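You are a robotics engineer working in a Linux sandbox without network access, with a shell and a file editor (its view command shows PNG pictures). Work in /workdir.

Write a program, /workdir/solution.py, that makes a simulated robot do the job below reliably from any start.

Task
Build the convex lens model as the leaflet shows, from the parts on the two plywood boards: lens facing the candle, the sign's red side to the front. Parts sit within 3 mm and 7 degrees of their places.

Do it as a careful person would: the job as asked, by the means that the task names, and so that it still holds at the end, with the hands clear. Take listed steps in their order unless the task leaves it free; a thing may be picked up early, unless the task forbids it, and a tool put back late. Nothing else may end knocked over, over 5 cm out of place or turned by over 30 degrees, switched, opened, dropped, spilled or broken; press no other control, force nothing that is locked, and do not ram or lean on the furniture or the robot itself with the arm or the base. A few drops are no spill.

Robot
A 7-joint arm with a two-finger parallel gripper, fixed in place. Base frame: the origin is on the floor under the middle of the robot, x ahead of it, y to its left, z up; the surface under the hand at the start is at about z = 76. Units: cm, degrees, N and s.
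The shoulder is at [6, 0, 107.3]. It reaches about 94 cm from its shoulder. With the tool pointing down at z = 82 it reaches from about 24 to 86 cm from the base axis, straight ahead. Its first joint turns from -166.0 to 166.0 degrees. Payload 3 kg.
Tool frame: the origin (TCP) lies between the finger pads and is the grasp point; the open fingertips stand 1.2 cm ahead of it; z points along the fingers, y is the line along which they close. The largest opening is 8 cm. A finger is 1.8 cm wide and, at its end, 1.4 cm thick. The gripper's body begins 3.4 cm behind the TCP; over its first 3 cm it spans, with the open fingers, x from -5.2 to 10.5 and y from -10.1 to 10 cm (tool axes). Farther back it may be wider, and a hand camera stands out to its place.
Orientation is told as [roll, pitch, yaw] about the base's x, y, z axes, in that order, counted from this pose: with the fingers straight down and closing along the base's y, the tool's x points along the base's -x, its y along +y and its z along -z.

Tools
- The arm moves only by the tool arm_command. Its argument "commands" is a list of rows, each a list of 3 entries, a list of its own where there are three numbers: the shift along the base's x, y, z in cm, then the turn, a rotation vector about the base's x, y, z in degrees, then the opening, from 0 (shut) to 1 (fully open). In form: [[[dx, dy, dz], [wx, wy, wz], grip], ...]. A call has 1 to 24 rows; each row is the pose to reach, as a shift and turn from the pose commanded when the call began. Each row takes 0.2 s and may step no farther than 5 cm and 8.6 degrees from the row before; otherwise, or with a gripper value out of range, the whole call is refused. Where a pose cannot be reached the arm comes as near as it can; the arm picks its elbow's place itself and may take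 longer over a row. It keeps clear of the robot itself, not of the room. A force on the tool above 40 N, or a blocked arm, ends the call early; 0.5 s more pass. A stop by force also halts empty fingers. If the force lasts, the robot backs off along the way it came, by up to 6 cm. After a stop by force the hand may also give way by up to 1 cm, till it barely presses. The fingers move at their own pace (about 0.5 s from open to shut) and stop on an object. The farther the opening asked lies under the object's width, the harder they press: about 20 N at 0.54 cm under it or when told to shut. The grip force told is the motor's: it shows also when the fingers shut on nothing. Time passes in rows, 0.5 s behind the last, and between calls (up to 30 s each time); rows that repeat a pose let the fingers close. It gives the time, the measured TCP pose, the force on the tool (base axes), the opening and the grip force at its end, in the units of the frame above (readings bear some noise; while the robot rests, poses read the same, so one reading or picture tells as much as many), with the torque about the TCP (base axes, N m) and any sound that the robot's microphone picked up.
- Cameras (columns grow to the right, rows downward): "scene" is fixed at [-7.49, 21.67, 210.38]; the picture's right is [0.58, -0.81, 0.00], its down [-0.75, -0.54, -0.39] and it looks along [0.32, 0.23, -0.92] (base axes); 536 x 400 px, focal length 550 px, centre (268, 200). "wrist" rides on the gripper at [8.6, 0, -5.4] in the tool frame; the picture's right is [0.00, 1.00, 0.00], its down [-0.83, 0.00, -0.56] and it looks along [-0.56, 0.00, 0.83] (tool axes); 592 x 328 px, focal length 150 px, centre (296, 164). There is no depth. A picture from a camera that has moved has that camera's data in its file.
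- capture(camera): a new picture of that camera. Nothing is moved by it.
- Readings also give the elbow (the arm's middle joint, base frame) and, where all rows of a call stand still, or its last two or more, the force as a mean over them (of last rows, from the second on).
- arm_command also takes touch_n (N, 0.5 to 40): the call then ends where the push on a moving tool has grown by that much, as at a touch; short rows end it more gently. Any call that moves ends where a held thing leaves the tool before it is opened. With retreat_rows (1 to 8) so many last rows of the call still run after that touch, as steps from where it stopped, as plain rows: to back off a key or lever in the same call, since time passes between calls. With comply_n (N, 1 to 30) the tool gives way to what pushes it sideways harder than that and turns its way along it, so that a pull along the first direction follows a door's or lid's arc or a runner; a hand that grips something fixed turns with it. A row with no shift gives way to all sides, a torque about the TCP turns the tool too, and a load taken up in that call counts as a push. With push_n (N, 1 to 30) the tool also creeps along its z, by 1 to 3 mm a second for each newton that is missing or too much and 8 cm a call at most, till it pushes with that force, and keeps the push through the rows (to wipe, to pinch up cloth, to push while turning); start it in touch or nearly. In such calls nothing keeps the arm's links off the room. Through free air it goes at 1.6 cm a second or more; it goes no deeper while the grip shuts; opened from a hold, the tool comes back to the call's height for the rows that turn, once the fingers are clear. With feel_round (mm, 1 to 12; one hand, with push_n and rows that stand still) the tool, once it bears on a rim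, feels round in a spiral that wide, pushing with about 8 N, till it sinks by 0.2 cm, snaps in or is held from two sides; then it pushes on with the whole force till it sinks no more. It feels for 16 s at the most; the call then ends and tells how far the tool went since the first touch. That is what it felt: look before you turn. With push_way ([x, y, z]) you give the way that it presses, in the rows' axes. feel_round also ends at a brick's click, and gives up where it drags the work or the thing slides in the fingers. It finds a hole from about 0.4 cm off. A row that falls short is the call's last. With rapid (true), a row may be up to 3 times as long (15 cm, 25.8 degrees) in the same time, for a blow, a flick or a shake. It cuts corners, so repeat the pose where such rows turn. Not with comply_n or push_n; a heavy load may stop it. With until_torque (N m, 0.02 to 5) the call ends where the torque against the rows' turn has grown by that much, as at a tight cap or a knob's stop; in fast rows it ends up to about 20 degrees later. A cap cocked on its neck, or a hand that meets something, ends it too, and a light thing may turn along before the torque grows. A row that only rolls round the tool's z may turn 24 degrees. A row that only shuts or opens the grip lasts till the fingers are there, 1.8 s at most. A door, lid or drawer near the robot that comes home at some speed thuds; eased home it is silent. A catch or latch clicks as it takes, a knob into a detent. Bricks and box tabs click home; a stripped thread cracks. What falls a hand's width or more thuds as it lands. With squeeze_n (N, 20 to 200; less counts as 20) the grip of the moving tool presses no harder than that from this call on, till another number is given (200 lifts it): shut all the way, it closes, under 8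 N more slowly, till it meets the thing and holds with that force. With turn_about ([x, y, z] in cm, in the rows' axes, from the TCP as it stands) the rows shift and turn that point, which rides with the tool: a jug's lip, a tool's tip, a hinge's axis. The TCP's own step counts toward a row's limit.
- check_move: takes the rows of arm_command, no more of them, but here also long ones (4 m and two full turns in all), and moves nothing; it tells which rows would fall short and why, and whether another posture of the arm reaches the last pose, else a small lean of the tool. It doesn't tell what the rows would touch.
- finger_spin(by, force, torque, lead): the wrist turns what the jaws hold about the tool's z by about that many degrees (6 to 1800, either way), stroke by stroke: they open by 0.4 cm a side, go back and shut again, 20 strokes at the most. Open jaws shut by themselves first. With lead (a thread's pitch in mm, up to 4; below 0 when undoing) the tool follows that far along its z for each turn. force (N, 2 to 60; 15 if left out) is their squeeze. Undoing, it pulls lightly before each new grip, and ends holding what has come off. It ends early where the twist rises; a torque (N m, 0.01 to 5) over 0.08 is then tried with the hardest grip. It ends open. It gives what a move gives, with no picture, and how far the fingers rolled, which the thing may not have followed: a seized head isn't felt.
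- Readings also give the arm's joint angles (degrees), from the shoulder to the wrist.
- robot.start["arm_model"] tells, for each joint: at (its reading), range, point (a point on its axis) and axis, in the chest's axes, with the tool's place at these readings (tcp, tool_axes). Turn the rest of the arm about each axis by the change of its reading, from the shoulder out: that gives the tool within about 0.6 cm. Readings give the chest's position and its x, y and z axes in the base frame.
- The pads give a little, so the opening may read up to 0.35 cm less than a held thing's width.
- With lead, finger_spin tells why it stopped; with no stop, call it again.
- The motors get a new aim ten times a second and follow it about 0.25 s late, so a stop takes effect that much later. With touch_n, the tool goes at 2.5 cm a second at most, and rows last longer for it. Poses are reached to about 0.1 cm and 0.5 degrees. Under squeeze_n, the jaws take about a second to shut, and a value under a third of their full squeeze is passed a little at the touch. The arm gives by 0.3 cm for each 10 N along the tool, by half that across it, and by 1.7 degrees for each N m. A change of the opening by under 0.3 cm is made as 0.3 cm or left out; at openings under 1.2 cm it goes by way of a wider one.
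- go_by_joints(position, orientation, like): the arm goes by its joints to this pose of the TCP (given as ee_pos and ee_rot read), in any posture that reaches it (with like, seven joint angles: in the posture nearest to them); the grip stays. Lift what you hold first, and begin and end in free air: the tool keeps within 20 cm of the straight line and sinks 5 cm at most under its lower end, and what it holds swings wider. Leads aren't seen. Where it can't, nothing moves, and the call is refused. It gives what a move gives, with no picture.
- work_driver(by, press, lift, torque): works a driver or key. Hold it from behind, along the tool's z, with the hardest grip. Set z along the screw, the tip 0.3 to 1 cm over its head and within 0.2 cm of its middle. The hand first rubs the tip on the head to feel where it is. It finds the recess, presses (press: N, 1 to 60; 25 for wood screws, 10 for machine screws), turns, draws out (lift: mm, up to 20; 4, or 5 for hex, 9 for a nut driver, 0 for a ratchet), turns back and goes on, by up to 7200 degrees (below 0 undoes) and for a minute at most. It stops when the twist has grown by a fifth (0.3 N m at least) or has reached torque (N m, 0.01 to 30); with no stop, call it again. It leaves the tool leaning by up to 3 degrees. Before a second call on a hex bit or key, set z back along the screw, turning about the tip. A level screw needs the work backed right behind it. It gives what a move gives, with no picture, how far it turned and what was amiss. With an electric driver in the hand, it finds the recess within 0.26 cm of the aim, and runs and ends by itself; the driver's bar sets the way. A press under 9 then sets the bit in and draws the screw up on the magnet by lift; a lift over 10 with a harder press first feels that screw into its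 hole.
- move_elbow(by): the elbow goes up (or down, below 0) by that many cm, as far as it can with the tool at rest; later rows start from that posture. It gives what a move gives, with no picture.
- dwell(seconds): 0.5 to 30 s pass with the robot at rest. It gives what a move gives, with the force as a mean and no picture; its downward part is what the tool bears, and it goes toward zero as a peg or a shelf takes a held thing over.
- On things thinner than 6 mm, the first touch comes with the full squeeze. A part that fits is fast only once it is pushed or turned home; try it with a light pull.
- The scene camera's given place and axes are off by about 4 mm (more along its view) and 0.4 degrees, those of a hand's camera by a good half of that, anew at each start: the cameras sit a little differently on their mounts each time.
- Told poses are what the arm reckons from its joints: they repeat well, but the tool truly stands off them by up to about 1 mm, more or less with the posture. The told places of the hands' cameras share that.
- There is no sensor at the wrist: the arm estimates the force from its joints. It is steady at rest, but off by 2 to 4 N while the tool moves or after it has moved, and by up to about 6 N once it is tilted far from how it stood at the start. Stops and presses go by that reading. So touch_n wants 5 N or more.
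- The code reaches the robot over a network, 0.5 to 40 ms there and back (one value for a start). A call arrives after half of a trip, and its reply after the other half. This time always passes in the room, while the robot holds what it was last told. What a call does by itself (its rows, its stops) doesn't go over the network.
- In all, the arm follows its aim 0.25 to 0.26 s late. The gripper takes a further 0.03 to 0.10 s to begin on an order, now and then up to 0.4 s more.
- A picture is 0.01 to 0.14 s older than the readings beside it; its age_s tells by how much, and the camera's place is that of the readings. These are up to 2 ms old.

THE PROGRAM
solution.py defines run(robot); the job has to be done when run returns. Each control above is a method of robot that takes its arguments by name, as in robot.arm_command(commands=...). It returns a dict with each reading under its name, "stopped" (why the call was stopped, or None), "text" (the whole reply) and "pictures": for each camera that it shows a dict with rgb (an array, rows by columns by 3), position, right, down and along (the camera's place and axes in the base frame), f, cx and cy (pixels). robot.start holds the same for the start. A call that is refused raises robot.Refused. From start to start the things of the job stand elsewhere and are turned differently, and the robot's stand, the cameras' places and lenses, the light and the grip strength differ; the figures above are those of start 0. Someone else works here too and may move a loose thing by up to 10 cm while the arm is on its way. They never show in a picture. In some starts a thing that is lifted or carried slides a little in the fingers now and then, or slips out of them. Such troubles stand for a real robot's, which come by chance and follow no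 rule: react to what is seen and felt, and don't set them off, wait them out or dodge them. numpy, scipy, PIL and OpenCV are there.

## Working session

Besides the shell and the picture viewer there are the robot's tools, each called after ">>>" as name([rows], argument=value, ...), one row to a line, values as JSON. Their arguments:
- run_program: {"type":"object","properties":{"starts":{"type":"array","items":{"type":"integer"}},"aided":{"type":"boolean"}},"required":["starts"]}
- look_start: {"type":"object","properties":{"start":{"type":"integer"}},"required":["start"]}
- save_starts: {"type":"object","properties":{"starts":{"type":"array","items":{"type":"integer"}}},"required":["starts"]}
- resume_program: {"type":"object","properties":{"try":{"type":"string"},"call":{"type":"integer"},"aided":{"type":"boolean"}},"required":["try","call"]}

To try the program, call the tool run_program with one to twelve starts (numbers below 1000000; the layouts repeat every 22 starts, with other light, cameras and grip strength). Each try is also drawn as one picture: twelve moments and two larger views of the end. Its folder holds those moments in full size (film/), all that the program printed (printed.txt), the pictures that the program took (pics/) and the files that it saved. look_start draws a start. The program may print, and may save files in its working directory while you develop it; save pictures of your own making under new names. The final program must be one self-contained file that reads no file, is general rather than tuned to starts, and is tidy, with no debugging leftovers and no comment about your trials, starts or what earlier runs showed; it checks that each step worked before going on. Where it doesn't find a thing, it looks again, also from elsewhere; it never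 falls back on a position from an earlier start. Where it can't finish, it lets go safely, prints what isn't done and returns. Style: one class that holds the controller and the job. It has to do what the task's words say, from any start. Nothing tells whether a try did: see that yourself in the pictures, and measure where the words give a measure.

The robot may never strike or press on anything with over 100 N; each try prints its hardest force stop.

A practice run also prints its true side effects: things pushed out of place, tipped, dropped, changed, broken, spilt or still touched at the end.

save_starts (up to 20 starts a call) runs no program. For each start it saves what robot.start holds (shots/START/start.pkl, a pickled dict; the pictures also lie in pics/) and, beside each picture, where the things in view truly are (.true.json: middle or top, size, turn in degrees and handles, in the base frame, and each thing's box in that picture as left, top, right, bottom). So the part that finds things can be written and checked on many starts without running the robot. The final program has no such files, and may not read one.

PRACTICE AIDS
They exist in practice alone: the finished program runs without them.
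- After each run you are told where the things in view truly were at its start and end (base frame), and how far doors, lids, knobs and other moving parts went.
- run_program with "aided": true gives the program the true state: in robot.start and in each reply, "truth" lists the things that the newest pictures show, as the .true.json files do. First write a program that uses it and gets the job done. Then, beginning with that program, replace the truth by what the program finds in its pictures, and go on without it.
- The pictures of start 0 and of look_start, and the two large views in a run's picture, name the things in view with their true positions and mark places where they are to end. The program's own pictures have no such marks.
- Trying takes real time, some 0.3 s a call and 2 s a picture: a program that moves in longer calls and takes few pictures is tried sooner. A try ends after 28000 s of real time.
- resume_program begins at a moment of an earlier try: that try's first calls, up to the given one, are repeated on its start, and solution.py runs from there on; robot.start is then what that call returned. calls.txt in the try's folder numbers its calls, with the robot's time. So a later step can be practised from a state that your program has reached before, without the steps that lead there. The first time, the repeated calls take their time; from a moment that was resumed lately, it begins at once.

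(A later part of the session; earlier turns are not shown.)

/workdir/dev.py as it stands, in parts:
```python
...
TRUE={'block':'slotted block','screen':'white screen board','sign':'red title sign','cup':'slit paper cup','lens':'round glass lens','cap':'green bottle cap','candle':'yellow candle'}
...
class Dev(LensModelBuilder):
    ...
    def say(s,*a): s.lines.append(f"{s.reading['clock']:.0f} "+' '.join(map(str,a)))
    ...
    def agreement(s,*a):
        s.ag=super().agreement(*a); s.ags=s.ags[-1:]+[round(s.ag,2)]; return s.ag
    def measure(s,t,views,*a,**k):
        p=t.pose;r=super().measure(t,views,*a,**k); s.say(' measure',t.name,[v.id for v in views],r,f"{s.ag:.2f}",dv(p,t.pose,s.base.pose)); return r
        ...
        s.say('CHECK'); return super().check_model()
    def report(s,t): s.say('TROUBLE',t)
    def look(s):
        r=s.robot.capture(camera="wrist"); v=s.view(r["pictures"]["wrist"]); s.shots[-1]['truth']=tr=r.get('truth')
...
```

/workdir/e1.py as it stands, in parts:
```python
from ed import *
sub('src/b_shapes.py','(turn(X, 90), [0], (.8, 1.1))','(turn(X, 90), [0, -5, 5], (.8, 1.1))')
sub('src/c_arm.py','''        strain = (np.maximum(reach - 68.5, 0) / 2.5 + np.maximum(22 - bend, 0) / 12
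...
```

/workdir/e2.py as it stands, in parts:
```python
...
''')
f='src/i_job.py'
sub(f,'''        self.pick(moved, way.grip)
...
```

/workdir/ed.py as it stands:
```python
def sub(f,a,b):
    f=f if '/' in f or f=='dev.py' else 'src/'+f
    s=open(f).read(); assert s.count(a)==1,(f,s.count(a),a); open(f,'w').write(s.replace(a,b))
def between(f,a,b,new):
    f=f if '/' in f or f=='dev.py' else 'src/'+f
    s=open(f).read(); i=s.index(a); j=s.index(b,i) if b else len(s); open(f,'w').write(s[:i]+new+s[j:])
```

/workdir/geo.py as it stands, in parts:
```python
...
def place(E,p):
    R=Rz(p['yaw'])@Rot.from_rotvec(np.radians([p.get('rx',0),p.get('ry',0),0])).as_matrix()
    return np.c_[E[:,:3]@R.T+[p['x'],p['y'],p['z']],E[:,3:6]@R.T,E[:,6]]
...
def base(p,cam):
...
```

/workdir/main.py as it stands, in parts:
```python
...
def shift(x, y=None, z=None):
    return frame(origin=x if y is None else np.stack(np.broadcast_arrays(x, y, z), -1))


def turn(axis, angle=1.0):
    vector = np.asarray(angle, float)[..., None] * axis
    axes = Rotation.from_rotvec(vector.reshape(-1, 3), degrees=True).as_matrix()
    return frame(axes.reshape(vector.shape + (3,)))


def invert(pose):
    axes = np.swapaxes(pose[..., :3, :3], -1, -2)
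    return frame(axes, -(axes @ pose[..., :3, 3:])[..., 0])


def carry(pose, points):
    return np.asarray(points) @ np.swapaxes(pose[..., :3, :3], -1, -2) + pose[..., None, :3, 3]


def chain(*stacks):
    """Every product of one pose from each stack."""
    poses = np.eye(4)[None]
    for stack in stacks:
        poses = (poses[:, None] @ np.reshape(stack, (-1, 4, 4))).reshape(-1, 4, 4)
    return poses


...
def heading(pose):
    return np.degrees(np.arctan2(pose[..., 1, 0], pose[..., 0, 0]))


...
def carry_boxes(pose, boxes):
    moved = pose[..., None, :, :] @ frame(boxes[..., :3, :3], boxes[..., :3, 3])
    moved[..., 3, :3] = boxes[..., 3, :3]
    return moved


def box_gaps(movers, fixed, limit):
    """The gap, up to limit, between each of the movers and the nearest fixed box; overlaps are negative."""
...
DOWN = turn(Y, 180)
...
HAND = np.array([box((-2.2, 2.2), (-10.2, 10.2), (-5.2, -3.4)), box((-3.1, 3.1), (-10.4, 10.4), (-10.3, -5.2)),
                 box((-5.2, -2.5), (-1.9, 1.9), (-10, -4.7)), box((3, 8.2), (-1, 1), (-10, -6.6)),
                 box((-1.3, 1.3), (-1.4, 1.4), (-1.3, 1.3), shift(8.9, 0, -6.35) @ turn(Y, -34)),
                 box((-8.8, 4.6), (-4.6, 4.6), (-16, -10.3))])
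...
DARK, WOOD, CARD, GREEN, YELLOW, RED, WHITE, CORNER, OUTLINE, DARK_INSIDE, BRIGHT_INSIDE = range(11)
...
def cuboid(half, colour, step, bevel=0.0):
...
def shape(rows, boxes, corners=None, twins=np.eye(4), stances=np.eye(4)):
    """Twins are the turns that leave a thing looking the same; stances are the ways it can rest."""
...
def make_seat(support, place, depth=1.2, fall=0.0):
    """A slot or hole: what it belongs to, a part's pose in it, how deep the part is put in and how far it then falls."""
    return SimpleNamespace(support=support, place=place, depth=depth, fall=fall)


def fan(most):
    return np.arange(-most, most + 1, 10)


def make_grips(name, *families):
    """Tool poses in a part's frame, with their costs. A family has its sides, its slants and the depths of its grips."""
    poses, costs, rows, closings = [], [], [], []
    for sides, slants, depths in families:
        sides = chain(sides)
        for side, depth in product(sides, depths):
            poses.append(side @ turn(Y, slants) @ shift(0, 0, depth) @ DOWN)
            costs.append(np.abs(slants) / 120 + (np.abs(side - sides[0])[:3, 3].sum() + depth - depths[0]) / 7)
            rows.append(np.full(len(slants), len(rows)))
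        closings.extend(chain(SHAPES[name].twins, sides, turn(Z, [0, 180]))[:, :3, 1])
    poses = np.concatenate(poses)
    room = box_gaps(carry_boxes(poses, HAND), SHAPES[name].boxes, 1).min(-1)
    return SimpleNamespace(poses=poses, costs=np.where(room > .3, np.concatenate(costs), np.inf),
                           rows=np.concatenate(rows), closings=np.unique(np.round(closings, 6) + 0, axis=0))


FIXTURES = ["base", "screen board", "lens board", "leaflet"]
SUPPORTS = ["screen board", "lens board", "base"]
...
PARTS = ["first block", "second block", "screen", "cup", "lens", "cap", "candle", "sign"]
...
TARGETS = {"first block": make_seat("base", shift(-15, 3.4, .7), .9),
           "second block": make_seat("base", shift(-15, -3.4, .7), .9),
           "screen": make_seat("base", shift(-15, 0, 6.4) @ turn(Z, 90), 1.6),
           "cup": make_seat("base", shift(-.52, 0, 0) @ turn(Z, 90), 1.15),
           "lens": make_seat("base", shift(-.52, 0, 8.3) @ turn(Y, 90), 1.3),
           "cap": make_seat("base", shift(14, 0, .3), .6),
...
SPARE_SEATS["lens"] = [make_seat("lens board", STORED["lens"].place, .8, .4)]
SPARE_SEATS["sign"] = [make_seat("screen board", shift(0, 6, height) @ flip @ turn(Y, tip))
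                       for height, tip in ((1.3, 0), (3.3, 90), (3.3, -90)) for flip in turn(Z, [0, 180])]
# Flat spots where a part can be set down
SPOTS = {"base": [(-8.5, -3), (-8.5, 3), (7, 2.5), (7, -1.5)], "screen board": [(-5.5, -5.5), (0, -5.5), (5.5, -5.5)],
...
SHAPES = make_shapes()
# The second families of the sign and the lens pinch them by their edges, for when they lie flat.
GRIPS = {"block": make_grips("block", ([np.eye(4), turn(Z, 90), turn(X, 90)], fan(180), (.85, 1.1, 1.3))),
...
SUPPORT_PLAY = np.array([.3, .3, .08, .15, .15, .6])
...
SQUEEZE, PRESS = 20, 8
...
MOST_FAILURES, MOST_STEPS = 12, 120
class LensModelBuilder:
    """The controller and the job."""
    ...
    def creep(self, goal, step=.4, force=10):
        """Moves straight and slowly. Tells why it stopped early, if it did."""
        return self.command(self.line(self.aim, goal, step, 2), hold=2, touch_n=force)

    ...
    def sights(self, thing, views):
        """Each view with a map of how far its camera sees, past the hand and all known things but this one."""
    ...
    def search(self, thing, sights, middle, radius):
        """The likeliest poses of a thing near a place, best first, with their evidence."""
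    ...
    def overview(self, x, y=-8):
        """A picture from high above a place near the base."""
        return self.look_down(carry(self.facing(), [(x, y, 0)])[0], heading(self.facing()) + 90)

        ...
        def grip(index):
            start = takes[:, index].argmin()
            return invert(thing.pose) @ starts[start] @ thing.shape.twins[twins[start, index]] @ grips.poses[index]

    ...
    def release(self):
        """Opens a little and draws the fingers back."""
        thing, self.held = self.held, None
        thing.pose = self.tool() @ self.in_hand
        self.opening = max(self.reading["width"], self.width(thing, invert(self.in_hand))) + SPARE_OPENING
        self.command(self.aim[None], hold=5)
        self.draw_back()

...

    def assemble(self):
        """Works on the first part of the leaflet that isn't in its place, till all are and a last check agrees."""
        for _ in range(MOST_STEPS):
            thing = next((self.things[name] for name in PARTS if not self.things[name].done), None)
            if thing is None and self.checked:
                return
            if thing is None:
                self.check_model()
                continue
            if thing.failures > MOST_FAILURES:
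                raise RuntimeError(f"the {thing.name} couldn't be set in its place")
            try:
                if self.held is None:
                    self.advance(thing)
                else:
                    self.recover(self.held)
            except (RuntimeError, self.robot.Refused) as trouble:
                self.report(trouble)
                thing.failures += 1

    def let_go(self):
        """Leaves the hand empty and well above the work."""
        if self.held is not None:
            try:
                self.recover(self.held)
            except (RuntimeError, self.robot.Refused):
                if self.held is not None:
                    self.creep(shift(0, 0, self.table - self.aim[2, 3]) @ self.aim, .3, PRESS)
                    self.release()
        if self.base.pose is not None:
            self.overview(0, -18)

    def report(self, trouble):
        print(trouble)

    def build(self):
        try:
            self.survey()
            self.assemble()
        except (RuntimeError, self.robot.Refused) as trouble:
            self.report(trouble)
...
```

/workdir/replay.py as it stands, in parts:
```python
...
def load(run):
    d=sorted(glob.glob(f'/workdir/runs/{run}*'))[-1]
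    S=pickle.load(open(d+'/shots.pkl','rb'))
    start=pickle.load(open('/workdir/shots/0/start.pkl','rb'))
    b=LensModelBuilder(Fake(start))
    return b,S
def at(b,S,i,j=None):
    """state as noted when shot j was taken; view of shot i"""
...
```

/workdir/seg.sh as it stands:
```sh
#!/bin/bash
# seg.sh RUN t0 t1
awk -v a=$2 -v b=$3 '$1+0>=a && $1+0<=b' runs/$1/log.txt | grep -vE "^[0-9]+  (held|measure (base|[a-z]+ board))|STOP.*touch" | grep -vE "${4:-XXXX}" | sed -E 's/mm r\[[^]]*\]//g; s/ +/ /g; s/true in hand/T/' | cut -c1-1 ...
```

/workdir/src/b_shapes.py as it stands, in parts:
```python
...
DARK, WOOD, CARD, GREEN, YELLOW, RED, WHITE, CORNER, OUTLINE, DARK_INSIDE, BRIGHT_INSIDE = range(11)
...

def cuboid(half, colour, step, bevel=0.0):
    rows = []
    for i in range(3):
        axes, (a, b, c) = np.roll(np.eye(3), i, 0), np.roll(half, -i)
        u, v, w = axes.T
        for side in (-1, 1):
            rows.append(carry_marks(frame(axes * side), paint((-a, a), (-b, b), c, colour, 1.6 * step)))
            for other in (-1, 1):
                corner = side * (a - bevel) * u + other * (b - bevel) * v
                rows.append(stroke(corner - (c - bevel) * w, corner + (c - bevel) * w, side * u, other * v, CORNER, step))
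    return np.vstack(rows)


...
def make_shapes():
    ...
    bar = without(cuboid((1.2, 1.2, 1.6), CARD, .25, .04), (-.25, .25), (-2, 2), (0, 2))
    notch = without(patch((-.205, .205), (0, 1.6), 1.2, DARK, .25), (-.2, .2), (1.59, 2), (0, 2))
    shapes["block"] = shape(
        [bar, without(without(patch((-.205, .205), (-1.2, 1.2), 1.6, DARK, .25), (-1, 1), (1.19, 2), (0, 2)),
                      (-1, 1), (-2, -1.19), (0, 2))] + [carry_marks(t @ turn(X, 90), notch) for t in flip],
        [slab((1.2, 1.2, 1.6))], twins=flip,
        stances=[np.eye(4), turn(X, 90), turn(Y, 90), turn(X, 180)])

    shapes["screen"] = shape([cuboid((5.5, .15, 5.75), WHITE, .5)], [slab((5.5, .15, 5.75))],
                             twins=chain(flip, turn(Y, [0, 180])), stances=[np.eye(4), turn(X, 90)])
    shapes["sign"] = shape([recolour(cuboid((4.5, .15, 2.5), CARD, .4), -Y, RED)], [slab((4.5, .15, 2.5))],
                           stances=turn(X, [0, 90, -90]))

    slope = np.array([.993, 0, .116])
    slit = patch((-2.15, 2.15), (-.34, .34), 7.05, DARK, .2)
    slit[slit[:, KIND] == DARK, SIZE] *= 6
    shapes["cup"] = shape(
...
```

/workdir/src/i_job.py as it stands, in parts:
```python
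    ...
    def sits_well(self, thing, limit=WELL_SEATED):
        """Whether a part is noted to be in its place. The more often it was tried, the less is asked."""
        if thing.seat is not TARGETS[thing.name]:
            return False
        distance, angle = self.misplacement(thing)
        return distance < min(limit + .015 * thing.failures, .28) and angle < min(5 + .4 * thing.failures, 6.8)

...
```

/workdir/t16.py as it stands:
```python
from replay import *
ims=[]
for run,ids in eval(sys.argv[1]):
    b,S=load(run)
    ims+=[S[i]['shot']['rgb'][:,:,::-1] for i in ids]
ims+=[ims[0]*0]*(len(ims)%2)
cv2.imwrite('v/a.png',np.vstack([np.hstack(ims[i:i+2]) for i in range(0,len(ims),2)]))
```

```bash
cd /workdir && echo '{}' > hooks.json; grep -E "screen" runs/032_start1002/log.txt | grep -vE "board|held" | sed -E 's/ +/ /g' | cut -c1-150 | tail -9; python3 t20.py 032 | sed -E 's/ +/ /g'; ./seg.sh 032_start1003 735 800 | head -40
```

```text
280 measure screen [35, 36] True 0.78 d[ 0.6 -0.5 -0. ]mm r[ 1.5 -0.1 0.4]
280 PLAN screen [ 4.74 81.15 82.19] h-43.6 t1.9 tool tilt 10.0 grip [-0. -0.2 3.8] station None
287 measure screen [37] True 0.81 d[-0.5 0.2 0. ]mm r[ 0. -0.3 -0.1]
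292 measure screen [37, 38] True 0.80 d[-0.7 0.3 0. ]mm r[ 0. -0.2 0. ]
317 LOWER screen from d[ 0.4 0.1 17.8]mm r[ 0.2 -0.2 -0.2] -> d[-0.3 0.4 -0.3]mm r[ 0.3 -0.2 -0.2] left -0.03 F [-0.6 0.4 3.6]
333 measure screen [42, 43] True 0.68 d[ 1.4 -0.4 -0.3]mm r[-0.1 1.5 1.5]
333 INSPECT screen True [0.1 1.34] [ 0.07 0.07 -0.01]
698 measure screen [96, 97, 98, 99] True 0.80 d[ 0.7 -0.1 0.2]mm r[ 0. 1.1 -0.1]
698 INSPECT screen True [0.15 2.46] [0.14 0.06 0.01]
032_start1001 inhand [0.1 0.06 1.59] [ 0. -0.04 0.09] true [0.02 0.08] t 0 y0.3 seen [-0.04 0.06 0 blk [((0.03), (1.3)), ((-0.05), (1.3))]
032_start1002 inhand [0.08 0.07 0.04] [ 0. -0.01 0.01] true [0.22 0.13] t 2 y-0.7 seen [ 0.07 0.07 -0 blk [((-0.03), (-0.7)), ((0.05), (-1.7))]
032_start1003 inhand [0.02 0.09 0.05] [0.04 0.11 0.11] true [ 0.1 -0.24] t 2 y0.3 seen [ 0.07 -0.2 0 blk [((-0.02), (1.3)), ((-0.05), (1.3))]
032_start1003 inhand [0.04 0.02 0.14] [0.04 0.11 0.11] true [-0.21 -0.18] t 1 y0.3 seen [-0.25 -0.12 0 blk [((-0.02), (1.3)), ((-0.05), (1.3))]
032_start1003 inhand [0.06 0.01 0.03] [-0.09 -0.05 0.08] true [-0.02 -0.05] t 0 y0.3 seen [-0.13 -0.02 0 blk [((0.03), (1.3)), ((0.0), (1.3))]
032_start1004 inhand [ 0.12 -0.01 0.01] [ 0.09 -0.03 -0.04] true [-0.16 0.13] t 2 y0.0 seen [-0.22 0.1 -0 blk [((-0.07), (-1.0)), ((0.03), (-1.0))]
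032_start1004 inhand [ 0.01 -0.02 0.13] [ 0.09 -0.03 -0.04] true [-0.05 -0.04] t 0 y1.0 seen [-0.09 -0.03 0 blk [((0.07), (1.0)), ((-0.05), (1.0))]
032_start1005 inhand [ 0.01 -0.01 0.11] [-0.01 -0.05 0.05] true [-0.06 -0.03] t 0 y-0.7 seen [-0.09 0.01 0 blk [((-0.03), (-0.7)), ((-0.02), (-0.7))]
032_start1006 inhand [ 0.07 -0.03 0. ] [ 0.07 -0.01 0.07] true [0.03 0.07] t 0 y0.0 seen [0.01 0.07 0 blk [((0.08), (1.0)), ((-0.03), (1.0))]
032_start1007 inhand [-0.14 0.02 -0.03] [-0.15 0.12 -0.02] true [-0.04 -0.04] t 0 y-1.1 seen [-0.03 0.02 0 blk [((0.01), (-1.1)), ((0.03), (-1.1))]
032_start1008 inhand [-0.11 0.02 0.09] [0.05 0.06 0.16] true [-0.04 0.01] t 0 y-0.9 seen [-0.04 -0.03 0 blk [((0.03), (-0.9)), ((0.06), (-0.9))]
032_start1009 inhand [-0.04 -0.05 -0.06] [-0.19 0.07 -0.11] true [-0.04 0.01] t 0 y0.6 seen [-0.06 -0.01 0 blk [((-0.01), (0.6)), ((-0.03), (1.6))]
032_start1010 inhand [-0.1 -0.06 -0.08] [-0.15 0.09 -0.06] true [0.01 0.13] t 0 y0.8 seen [-0. 0.13 0 blk [((0.07), (0.8)), ((0.02), (0.8))]
032_start111 inhand [-0.05 -0.06 0.12] [ 0. -0.05 0.11] true [-0.14 -0. ] t 2 y0.1 seen [-0.25 0.02 -0 blk [((0.03), (1.1)), ((0.01), (1.1))]
032_start111 inhand [-0.18 0. 0.2 ] [ 0. -0.05 0.11] true [0.07 0.08] t 0 y1.1 seen [-0.16 0.04 0 blk [((0.03), (1.1)), ((-0.06), (1.1))]
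032_start119 inhand [-0.08 0.03 0.04] [-0.01 -0.02 0.01] true [0.17 0.09] t 2 y-0.3 seen [ 0.17 0.14 -0 blk [((-0.01), (-1.3)), ((-0.03), (-1.3))]
032_start119 inhand [0.09 0.05 0.09] [-0.01 -0.02 0.01] true [ 0.03 -0.05] t 0 y-0.3 seen [-0.06 -0.08 0 blk [((0.06), (0.7)), ((-0.03), (0.7))]
740 measure first block [101, 102, 103, 104] True 0.40 d[ 0.1 0. -0. ]
740 INSPECT first block True [0.04 0.19] [-0.03 0.02 0. ]
740 measure second block [101, 102, 103, 104] True 0.37 d[-0.3 0.1 -0. ]
740 INSPECT second block True [0.03 1.62] [-0.02 -0.02 0. ]
740 measure screen [101, 102, 103, 104] True 0.83 d[-0.9 -0.5 0. ]
740 INSPECT screen False [0.27 1.35] [-0.25 -0.12 0.01]
740 measure cup [101, 102, 103, 104] True 0.72 d[-0.1 0.6 -0.1]
740 INSPECT cup True [0.05 0.15] [ 0.04 -0.04 0.01]
740 measure lens [101, 102, 103, 104] True 0.53 d[0.3 0.3 0. ]
740 INSPECT lens True [0.04 4.36] [-0.04 0. -0. ]
740 measure cap [101, 102, 103, 104] True 0.81 d[-0.7 -0.1 0. ]
740 INSPECT cap True [0.1 0.11] [-0.06 -0.09 -0. ]
740 measure candle [101, 102, 103, 104] True 0.70 d[-0.4 -0.2 -0. ]
740 INSPECT candle True [0.06 0.19] [-0.01 -0.06 0. ]
740 measure sign [101, 102, 103, 104] True 0.71 d[-0.6 -0.3 -0.1]
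740 INSPECT sign True [0.05 0.79] [ 0.04 -0.03 -0.01]
748 measure screen [105, 106] True 0.64 d[ 0.7 -0.1 -0.1]
748 measure first block [105, 106] True 0.51 d[-0.2 -0.2 0. ]
748 measure second block [105, 106] True 0.57 d[ 0.4 -0.3 0. ]
748 INSPECT screen False [0.22 0.95] [-0.17 -0.13 -0. ]
748 INSPECT first block True [0.06 0.48] [-0.06 -0. 0. ]
748 INSPECT second block True [0.05 1.38] [ 0.01 -0.05 0. ]
748 PLAN screen [24.67 68.42 84.85] h-149.8 t0.8 tool tilt 1.0 grip [0. 0. 3.] station None
756 measure screen [107] True 0.84 d[-0.5 -0.1 0. ]
761 measure screen [107, 108] True 0.84 d[-0.6 0.3 0.1]
764 picked w 0.28 20.5
768 LOWER screen from d[-0.1 0.1 1.7] -> d[-0.6 0.2 0.2] left 0.02 F [ 0. -1. 3.9]
782 locate screen board [109] 12 None []
787 measure screen [109, 110] True 0.71 d[ 0.3 0.2 -0.7]
787 measure first block [109, 110] True 0.70 d[0. 0.3 0. ]
787 measure second block [109, 110] True 0.56 d[0. 0.2 0. ]
787 INSPECT screen True [0.06 0.72] [-0.06 -0.01 -0. ]
787 CHECK
```

```bash
cd /workdir && cat > t25.py <<'E'
import pickle,glob,re,sys,numpy as np
from dev import *
E={n:[] for n in PARTS}; F=[]
for d in sorted(sum([glob.glob(f'runs/{r}_*') for r in sys.argv[1:]],[])):
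    L=open(d+'/log.txt').read()
    if 'NOT DONE' in L or 'Traceback' in L: continue
    T=pickle.load(open(d+'/truths.pkl','rb')); S=pickle.load(open(d+'/shots.pkl','rb'))
    P=S[-1]['poses']; B=P['base']; tr=[x for c,t in T[-5:] for x in t or []]
    tb=[x for x in tr if x['name']=='lens model base']
    if not tb: continue
    o=np.array(tb[-1]['centre'])+(0,0,.6); F.append(np.append((B[:3,3]-o)@B[:3,:3],(heading(B)-tb[-1]['yaw']+180)%360-180))
    for n in PARTS:
        k='block' if 'block' in n else n; g=TARGETS[n].place[:3,3]+(0,0,3.8*(n=='cup'))
        c=[(np.array(x['centre'])-o)@B[:3,:3]-g for x in tr if x['name']==TRUE[k]]
        if not c: continue
        e=min(c[::-1],key=lambda a:round(np.linalg.norm(a),0))
        seen=carry(invert(B)@P[n],[(0,0,3.8*(n=='cup'))])[0]-g
        E[n].append(np.concatenate([e,seen-e]))
print(len(F),'base',np.mean(F,0),np.std(F,0))
np.set_printoptions(precision=3)
for n in PARTS: print(n.ljust(13),'true',np.mean(E[n],0)[:3],'seen-true',np.mean(E[n],0)[3:],'sd',np.std(E[n],0)[3:])
E
python3 t25.py 028 029 031 032
```

```text
27 base [ 0.01 -0.01  0.04 -0.07] [0.06 0.07 0.05 0.26]
first block   true [-0.007  0.002  0.003] seen-true [ 0.033  0.006 -0.003] sd [0.052 0.039 0.032]
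second block  true [ 0.025  0.011 -0.009] seen-true [-0.017 -0.03   0.009] sd [0.052 0.04  0.026]
screen        true [ 0.009  0.018 -0.003] seen-true [-0.098 -0.     0.012] sd [0.046 0.048 0.028]
cup           true [ 0.016  0.012 -0.   ] seen-true [-0.033  0.003  0.004] sd [0.047 0.05  0.002]
lens          true [-0.009 -0.011 -0.   ] seen-true [-0.01   0.009  0.001] sd [0.057 0.063 0.005]
cap           true [-0.004  0.006  0.003] seen-true [-0.029 -0.    -0.003] sd [0.033 0.052 0.026]
candle        true [-0.001  0.001  0.003] seen-true [-0.039 -0.025 -0.004] sd [0.059 0.059 0.026]
sign          true [-0.011 -0.006 -0.007] seen-true [-0.03  -0.013  0.006] sd [0.043 0.036 0.022]
```

```bash
cd /workdir && cat > t26.py <<'E'
from replay import *
import re, main
from dev import TRUE
from multiprocessing import Pool
VAR=[((5.5,.15,5.75),0),((5.5,.15,5.75),.04),((5.5,.15,5.75),.07),((5.45,.15,5.75),0),((5.5,.15,5.7),0),((5.5,.1,5.75),0),((5.42,.15,5.67),0)]
def one(d):
    L=open(d+'/log.txt').read().split('\n'); T=pickle.load(open(d+'/truths.pkl','rb')); b,S=load(d[5:]); out=[]
    for i,l in enumerate(L):
        m=re.search(r'measure screen \[(\d+(, \d+)+)\] True',l)
        if not m or not any('INSPECT screen' in x for x in L[i:i+4]): continue
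        ids=[int(x) for x in m.group(1).split(',')]; j=min(ids[-1]+1,len(S)-1)
        tr=[x for k in ids for x in T[k][1] or []]
        tb=[x for x in tr if x['name']=='lens model base']; ts=[x for x in tr if x['name']==TRUE['screen']]
        if not tb or not ts: continue
        views=[at(b,S,k,ids[-1]) for k in ids]; b.measure(b.base,views,SUPPORT_PLAY); B=b.base.pose
        true=(np.array(ts[-1]['centre'])-tb[-1]['centre'])@B[:3,:3]; t=b.things['screen']; p0=t.pose; row=[]
        for half,bev in VAR:
            t.shape.marks=cuboid(half,WHITE,.5,bev); t.pose=p0; b.measure(t,views)
            row.append(np.append(((invert(B)@t.pose)[:3,3]-true)[:2],b.agreement(t,t.pose,b.sights(t,views))))
        out.append((len(ids)==4,row))
    return out
ds=sorted(sum([glob.glob(f'runs/{r}_*') for r in sys.argv[1:]],[]))
R=sum(Pool(4).map(one,[d for d in ds if 'start119' not in d or '032' in d]),[])
np.set_printoptions(precision=3)
for f in (False,True):
    A=np.array([r for k,r in R if k==f]); print(f,len(A))
    for v,m,s in zip(VAR,A.mean(0),A.std(0)): print(v,m,s)
E
nproc; time python3 t26.py 029 031 032
```

```text
2
False 44
((5.5, 0.15, 5.75), 0) [-0.048 -0.003  0.667] [0.052 0.046 0.102]
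((5.5, 0.15, 5.75), 0.04) [-0.052  0.004  0.625] [0.068 0.067 0.113]
((5.5, 0.15, 5.75), 0.07) [-0.057  0.007  0.594] [0.057 0.094 0.124]
((5.45, 0.15, 5.75), 0) [-0.049 -0.001  0.649] [0.06  0.073 0.105]
((5.5, 0.15, 5.7), 0) [-0.046 -0.003  0.614] [0.069 0.048 0.09 ]
((5.5, 0.1, 5.75), 0) [-0.05  -0.001  0.703] [0.056 0.048 0.116]
((5.42, 0.15, 5.67), 0) [-0.056  0.002  0.569] [0.088 0.096 0.093]
True 29
((5.5, 0.15, 5.75), 0) [-0.094  0.007  0.756] [0.047 0.05  0.09 ]
((5.5, 0.15, 5.75), 0.04) [-0.113  0.018  0.7  ] [0.071 0.053 0.083]
((5.5, 0.15, 5.75), 0.07) [-0.164  0.031  0.624] [0.097 0.06  0.079]
((5.45, 0.15, 5.75), 0) [-0.106  0.018  0.709] [0.072 0.054 0.08 ]
((5.5, 0.15, 5.7), 0) [-0.119  0.007  0.721] [0.058 0.051 0.089]
((5.5, 0.1, 5.75), 0) [-0.062  0.009  0.76 ] [0.05  0.051 0.084]
((5.42, 0.15, 5.67), 0) [-0.17   0.027  0.609] [0.094 0.061 0.067]
real	2m27.293s
user	4m47.093s
sys	0m1.699s
```

```bash
cd /workdir && grep -A8 '"white screen' shots/0/pics/*scene*.true.json 2>/dev/null | tr -d ' \n' | cut -c1-300; echo; sed -i 's/^VAR=.*/VAR=[((5.5,.15,5.75),0),((5.5,.12,5.75),0),((5.53,.15,5.78),0)]/; s/t.shape.marks=cuboid(half,WHITE,.5,bev);/t.shape.marks=cuboid(half,WHITE,.5,bev); t.shape.marks[t.shape.marks[:,KIND]==CORNER,KIND]=OUTLINE;/; s/Pool(4)/Pool(2)/' t26.py; python3 t26.py 029 031 032
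```

```text
{"time_s":0.0,"things":[{"name":"lensmodelbase","centre":[38.5,55.5,77.8],"size":[37.0,12.5,3.7],"yaw":-45.0,"tilt":0,"foot_top_z":[76.0,79.7],"box":[196,179,270,236]},{"name":"slottedblock","centre":[8.1,67.2,79.2],"size":[2.4,2.4,3.2],"yaw":156.0,"tilt":0,"foot_top_z":[77.6,80.8],"box":[151,257,16

False 44
((5.5, 0.15, 5.75), 0) [-0.056 -0.003  0.782] [0.053 0.045 0.049]
((5.5, 0.12, 5.75), 0) [-0.054 -0.001  0.8  ] [0.062 0.047 0.053]
((5.53, 0.15, 5.78), 0) [-0.054 -0.006  0.76 ] [0.05  0.041 0.043]
True 29
((5.5, 0.15, 5.75), 0) [-0.066  0.008  0.803] [0.047 0.05  0.051]
((5.5, 0.12, 5.75), 0) [-0.039  0.009  0.795] [0.045 0.051 0.055]
((5.53, 0.15, 5.78), 0) [-0.082  0.003  0.803] [0.05  0.054 0.051]
```

```bash
cd /workdir && cat > e3.py <<'E'
from ed import *
f='src/b_shapes.py'
sub(f,'def cuboid(half, colour, step, bevel=0.0):','def cuboid(half, colour, step, bevel=0.0, kind=CORNER):')
sub(f,'side * u, other * v, CORNER, step))','side * u, other * v, kind, step))')
sub(f,'cuboid((5.5, .15, 5.75), WHITE, .5)]','cuboid((5.5, .13, 5.75), WHITE, .5, kind=OUTLINE)]')
sub('src/i_job.py','distance < min(limit + .015 * thing.failures, .28) and angle < min(5 + .4 * thing.failures, 6.8)','distance < min(limit + .01 * thing.failures, .28) and angle < min(5.7 + .3 * thing.failures, 6.8)')
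E
python3 e3.py; ./build.sh; for d in runs/02[0-9]_* runs/03[0-9]_*; do [ -f $d/log.txt ] && awk -v d=$d '/PLAN/{n=$3} /TROUBLE.*(left the tool|slipped|come up)/{printf "%s:%s@%s ", substr(d,6), n, $1}' $d/log.txt; done; echo; ls -d runs/02[0-9]_* runs/03[0-9]_* | wc -l
```

```text
024_start6:first@164 024_start6:first@249 025_start6:cup@625 026_start17:first@121 026_start17:second@399 026_start17:cup@1512 029_start12:second@269 029_start17:first@142 031_start110:second@331 031_start113:cup@383 031_start118:cup@510 031_start118:cup@553 032_start1002:first@199 032_start1009:first@232 
71
```

```bash
cd /workdir && for r in 025_start6 026_start17 031_start113 031_start118 029_start12 031_start110 032_start1002 032_start1009 024_start6; do echo $r $(grep -B1 -A5 -E "TROUBLE.*(left the tool|come up)" runs/$r/log.txt | grep SCOUT | sed -E 's/ +/ /g'); done | cut -c1-260; grep -E "cup" runs/029_start5/log.txt | tail -32 | head -12 | cut -c1-150
```

```text
025_start6
026_start17
031_start113
031_start118 516 SCOUT cup [45.93 43.27 78.55] h34.6 t0.1 true [([46.0, 43.2, 82.2], 35.0, 0)] 560 SCOUT cup [45.88 43.3 78.5 ] h34.7 t0.0 true [([46.0, 43.2, 82.2], 35.0, 0)]
029_start12 278 SCOUT second block [14.55 60.15 80.02] h150.0 t0.0 true [([20.5, 64.5, 79.1], -44.0, 0)]
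031_start110 339 SCOUT second block [28.95 61.07 80.02] h54.0 t0.0 true [([30.4, 68.5, 79.1], -45.0, 0)]
032_start1002 208 SCOUT first block [20.57 64.54 79.18] h-44.7 t0.0 true [([20.5, 64.5, 79.1], 135.0, 0)]
032_start1009 239 SCOUT first block [22.15 54.53 80.03] h116.2 t0.0 true [([1.6, 70.4, 79.2], 158.0, 0)]
024_start6
569 PLAN cup none
569 PLAN cup none
569 TROUBLE no grip takes the cup to its place
577  locate cup [81] 12 [54.53 49.96 79.51] h20.8 t97.0 seat0 ['0.23/0.29', '0.23/0.29']
583  locate cup [81, 82] 2.5 [54.47 49.94 79.55] h28.8 t97.0 seat0 ['0.42/0.64', '0.42/0.64']
587  locate cup [81, 82, 83] 2.5 [54.53 49.95 79.54] h21.0 t97.0 seat0 ['0.59/1.01', '0.58/1.01']
594  locate cup [81, 82, 83, 84] 2.5 [54.51 49.94 79.55] h118.1 t97.0 seat0 ['0.74/1.34', '0.73/1.34']
594 PLAN cup none
594 PLAN cup none
594 TROUBLE no grip takes the cup to its place
602  locate cup [85] 12 [54.54 49.92 79.54] h20.5 t97.0 seat0 ['0.19/0.34', '0.19/0.34']
606  locate cup [85, 86] 2.5 [54.46 49.92 79.5 ] h28.9 t97.0 seat0 ['0.37/0.87', '0.32/0.84']
```

```bash
cd /workdir && for r in 025_start6 026_start17 031_start113 024_start6; do echo == $r; grep -A7 -E "TROUBLE.*(left the tool|come up)" runs/$r/log.txt | grep -E "locate (cup|first|second)|TROUBLE" | sed -E 's/ +/ /g' | cut -c1-110 | head -6; done; ls runs/029_start5; python3 t16.py "[('029_start5',[81,83])]"
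```

```text
== 025_start6
625 TROUBLE the cup didn't come up
633 locate cup [85, 86] 28 None []
652 locate cup [87, 88] 28 None []
673 locate cup [89, 90] 28 None []
692 locate cup [91, 92] 28 None []
708 locate cup [93, 94] 28 None []
== 026_start17
121 TROUBLE the first block didn't come up
129 locate first block [15, 16] 28 [-7.05 67.99 77.19] h169.2 t90.0 ['1.63/2.52', '1.52/2.83']
139 locate first block [17] 12 [-7.02 68.04 77.25] h-69.5 t90.0 ['1.04/1.29', '0.96/1.30']
144 locate first block [17, 18] 2.5 [-7. 68.02 77.29] h-148.8 t90.0 ['2.13/2.78', '1.49/3.16']
399 TROUBLE the arm stopped on its way: stopped in row 8: the held thing left the tool; the commanded pose is 
406 locate second block [53, 54] 28 [38.33 40.47 79.59] h14.2 t90.0 ['2.21/3.09', '1.82/3.23']
== 031_start113
383 TROUBLE the arm stopped on its way: stopped in row 5: the held thing left the tool; the commanded pose is 
409 locate cup [50] 12 [26.3 52.96 78.52] h119.7 t0.1 seat0 ['0.55/0.60', '0.23/0.64']
== 024_start6
164 TROUBLE the arm stopped on its way: stopped in row 10: the held thing left the tool; the commanded pose is
171 locate first block [19, 20] 28 [35.61 63.26 77.29] h-143.6 t90.0 ['1.49/2.91', '1.24/2.65']
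183 locate first block [21] 12 [35.6 63.41 77.28] h-143.8 t90.0 ['0.82/1.16', '0.73/0.96']
189 locate first block [21, 22] 2.5 [35.67 63.36 77.38] h-144.2 t90.0 ['2.02/2.64', '1.62/2.43']
249 TROUBLE the arm stopped on its way: stopped in row 24: the held thing left the tool; the commanded pose is
256 locate first block [32, 33] 28 [46.5 47.3 80.07] h35.4 t0.0 ['1.76/3.10', '1.31/2.31']
calls.txt
film
film.png
log.txt
pics
printed.txt
shots.pkl
solution.py
truths.pkl
```

View /workdir/v/a.png

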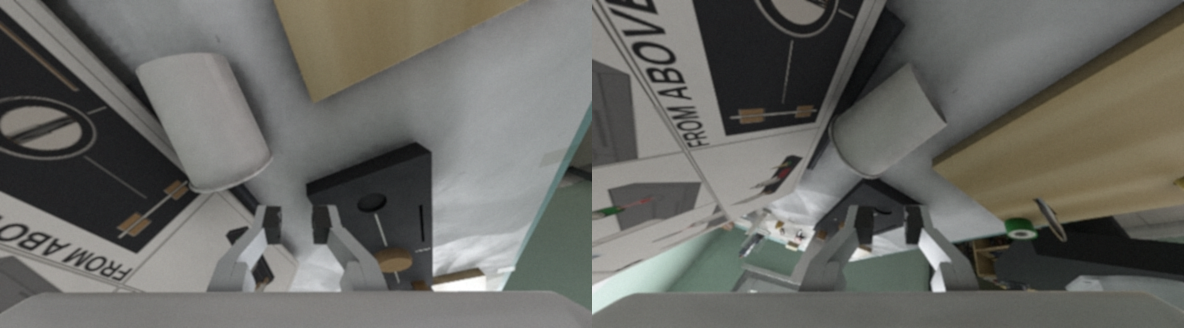

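```bash
cd /workdir && cat > e4.py <<'E'
from ed import *
f='src/b_shapes.py'
s=open(f).read()
a=s.index('def make_grips'); b=s.index('FIXTURES = ')
s=s[:a]+'''def make_grips(name, sides, slants, depths):
    """Tool poses in a part's frame, with their costs: a row of slants for each side and each depth of grip."""
    sides, poses, costs = chain(sides), [], []
    for side, depth in product(sides, depths):
        poses.extend(side @ turn(Y, slants) @ shift(0, 0, depth) @ DOWN)
        costs.extend(np.abs(slants) / 120 + (np.abs(side - sides[0])[:3, 3].sum() + depth - depths[0]) / 7)
    poses = np.array(poses)
    room = box_gaps(carry_boxes(poses, HAND), SHAPES[name].boxes, 1).min(-1)
    closings = chain(SHAPES[name].twins, sides, turn(Z, [0, 180]))[:, :3, 1]
    return SimpleNamespace(poses=poses, costs=np.where(room > .3, costs, np.inf),
                           rows=np.arange(len(poses)) // len(slants),
                           closings=np.unique(np.round(closings, 6) + 0, axis=0))


'''+s[b:]
a=s.index('SPARE_SEATS["sign"] = '); b=s.index('# Flat spots')
s=s[:a]+'''SPARE_SEATS["sign"] = [make_seat("screen board", shift(0, 6, 1.3) @ way) for way in turn(Z, [0, 180])]
'''+s[b:]
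a=s.index('# The second families')
s=s[:a]+'''GRIPS = {"block": make_grips("block", [np.eye(4), turn(Z, 90), turn(X, 90)], fan(180), (.85, 1.1, 1.3)),
         "screen": make_grips("screen", shift([0, -2.3, 2.3, -4.5, 4.5], 0, [[3], [3.8], [4.6], [5.2]]), fan(60), [0]),
         "sign": make_grips("sign", chain(shift([0, -1.5, 1.5, -3, 3], 0, [[.4], [.9], [1.4], [1.9]]),
                                          turn(Z, [0, 180])), fan(50), [0]),
         "cup": make_grips("cup", shift(0, 0, 7) @ turn(Z, np.arange(0, 180, 15)), fan(90), [0]),
         "lens": make_grips("lens", turn(X, 90), [0, -5, 5], (.8, 1.1)),
         "cap": make_grips("cap", np.eye(4), fan(130), (.6, 1.1, 1.35)),
         "candle": make_grips("candle", shift(0, 0, 1.5), fan(60), (0, .7, 1.15))}


'''
open(f,'w').write(s)
f='src/i_job.py'
s=open(f).read()
a=s.index('    def assemble(self)')
s=s[:a]+'''    def assemble(self):
        """Works on the first part of the leaflet that isn't in its place, till all are and a last check agrees."""
        for _ in range(MOST_STEPS):
            thing = next((self.things[name] for name in PARTS if not self.things[name].done), None)
            if thing is None and self.checked:
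                return
            if thing is None:
                self.attempt(self.check_model)
            elif thing.failures > MOST_FAILURES:
                raise RuntimeError(f"the {thing.name} couldn't be set in its place")
            elif not (self.attempt(self.recover, self.held) if self.held else self.attempt(self.advance, thing)):
                thing.failures += 1

    def let_go(self):
        """Leaves the hand empty and well above the work."""
        if self.held:
            self.attempt(self.recover, self.held)
        if self.held:
            self.creep(shift(0, 0, self.table - self.aim[2, 3]) @ self.aim, .3, PRESS)
            self.release()
        if self.base.pose is not None:
            self.overview(0, -18)

    @staticmethod
    def attempt(step, *arguments):
        """Carries out a step and tells whether it went through. What went wrong is printed."""
        try:
            step(*arguments)
        except Exception as trouble:
            print(f"Trouble: {trouble}")
            return False
        return True

    def build(self):
        if any(self.attempt(self.survey) for _ in range(3)):
            self.attempt(self.assemble)
        self.attempt(self.let_go)
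        missing = [name for name in PARTS if not self.things[name].done]
        print("Not in place: " + ", ".join(missing) if missing else "The model is built.")


def run(robot):
    LensModelBuilder(robot).build()
'''
open(f,'w').write(s)
sub('dev.py',"    def report(s,t): s.say('TROUBLE',t)\n","""    def attempt(s,step,*a):
        try: step(*a)
        except (RuntimeError,s.robot.Refused) as t: s.say('TROUBLE',t); return False
        except Exception: s.say('TROUBLE bug'); s.lines.append(traceback.format_exc()[-900:]); return False
        return True
""")
E
python3 e4.py; ./build.sh; python3 -m pyflakes main.py 2>&1 | head; awk 'length>120{print FILENAME": "FNR": "length}' src/*.py | wc -l;  awk 'length>120{print FILENAME":"FNR": "$0}' src/*.py; cat ed.py; python3 t11.py 032_start1007 032_start1010
```

```text
python3.13: No module named pyflakes
14
src/b_shapes.py:128:          patch((2, 11.2), (-5.2, -4.8), 0, DARK, .4), carry_marks(shift(14, 0, 0), ring(1.68, 0, Z, Z, DARK_INSIDE, .3)),
src/b_shapes.py:131:         [box((-18.5, 18.5), (-6.25, 6.25), (-2.4, 0))] + list(carry_boxes(shift(-.52, 0, 0), np.array(prism(2.9, (0, 1.15))))))
src/b_shapes.py:150:         [wall((3.32, 2.5), (.5, 7.6), WHITE, .6), ring(3.48, .12, -Z, slope, CORNER, .5), ring(2.5, 7.6, Z, slope, CORNER, .35),
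src/b_shapes.py:156:     shapes["lens"] = shape([ring(2.5, 0, Z, -Z, CORNER, .35)], prism(2.5, (-.4, .4)), rims((2.5, 0), (.1, .4), (.1, -.4)),
src/b_shapes.py:160:         [drum((1.6, 1.6), (-.9, .9), GREEN, .25), disc((0, 1.6), -.9, -Z, GREEN, .3), disc((.85, 1.4), .9, Z, WHITE, .25),
src/b_shapes.py:166:         prism(.65, (-3.6, 3.6)) + [box((-.1, .1), (-.1, .1), (3.6, 4.4))], rims((.65, -3.6), (.65, 3.05)), turn(Z, every),
src/b_shapes.py:171:     for name, rows in (("screen board", [board]), ("lens board", [board, patch((-4.4, -3.6), (-6.33, -2.27), 0, DARK, .3)])):
src/b_shapes.py:182:               stroke((21, 0, 0), (21, 29.7, 0), Z, -Z, CORNER, 1.5), stroke((-21, 29.7, 0), (21, 29.7, 0), Z, -Z, CORNER, 1.5)]
src/b_shapes.py:191:     """A slot or hole: what it belongs to, a part's pose in it, how deep the part is put in and how far it then falls."""
src/b_views.py:89:     front, next_front = ((eyes @ rows[:, face].T - dot(rows[:, POINT], rows[:, face])) / span for face in (FACE, NEXT_FACE))
src/f_survey.py:30:         """Corrects the pose of a thing that is about where it is noted: within a play, or in its seat. Tells if it is."""
src/g_plan.py:24:                 costs[some] += self.posture(at).strain / 4 + np.where(gaps > -daring, .5 - gaps - 40 * np.minimum(gaps, 0), np.inf)
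src/g_plan.py:44:         places = np.concatenate([carry(self.things[name].pose, [(x, y, 0) for x, y in spots]) for name, spots in SPOTS.items()])
src/g_plan.py:47:         turns = chain(turn(Z, np.arange(0, 360, 30.)), stances[sorted({0, 1, likeness.argmax() // len(thing.shape.twins)})])
def sub(f,a,b):
    f=f if '/' in f or f=='dev.py' else 'src/'+f
    s=open(f).read(); assert s.count(a)==1,(f,s.count(a),a); open(f,'w').write(s.replace(a,b))
def between(f,a,b,new):
    f=f if '/' in f or f=='dev.py' else 'src/'+f
    s=open(f).read(); i=s.index(a); j=s.index(b,i) if b else len(s); open(f,'w').write(s[:i]+new+s[j:])
032_start1007 screen ([-0.0, -0.1, 3.0], 3, '') lens ([0.8, -0.8, -0.0], 45, '') candle ([-0.0, 0.0, 1.5], 0, '') sign ([1.5, -0.0, 1.4], 10, '') 
032_start1010 screen ([0.0, 0.0, 3.0], 1, '') lens ([0.8, -0.8, -0.0], 45, '') candle ([-0.0, 0.0, 1.5], 0, '') sign ([-0.0, -0.0, 0.9], 1, '') 
```

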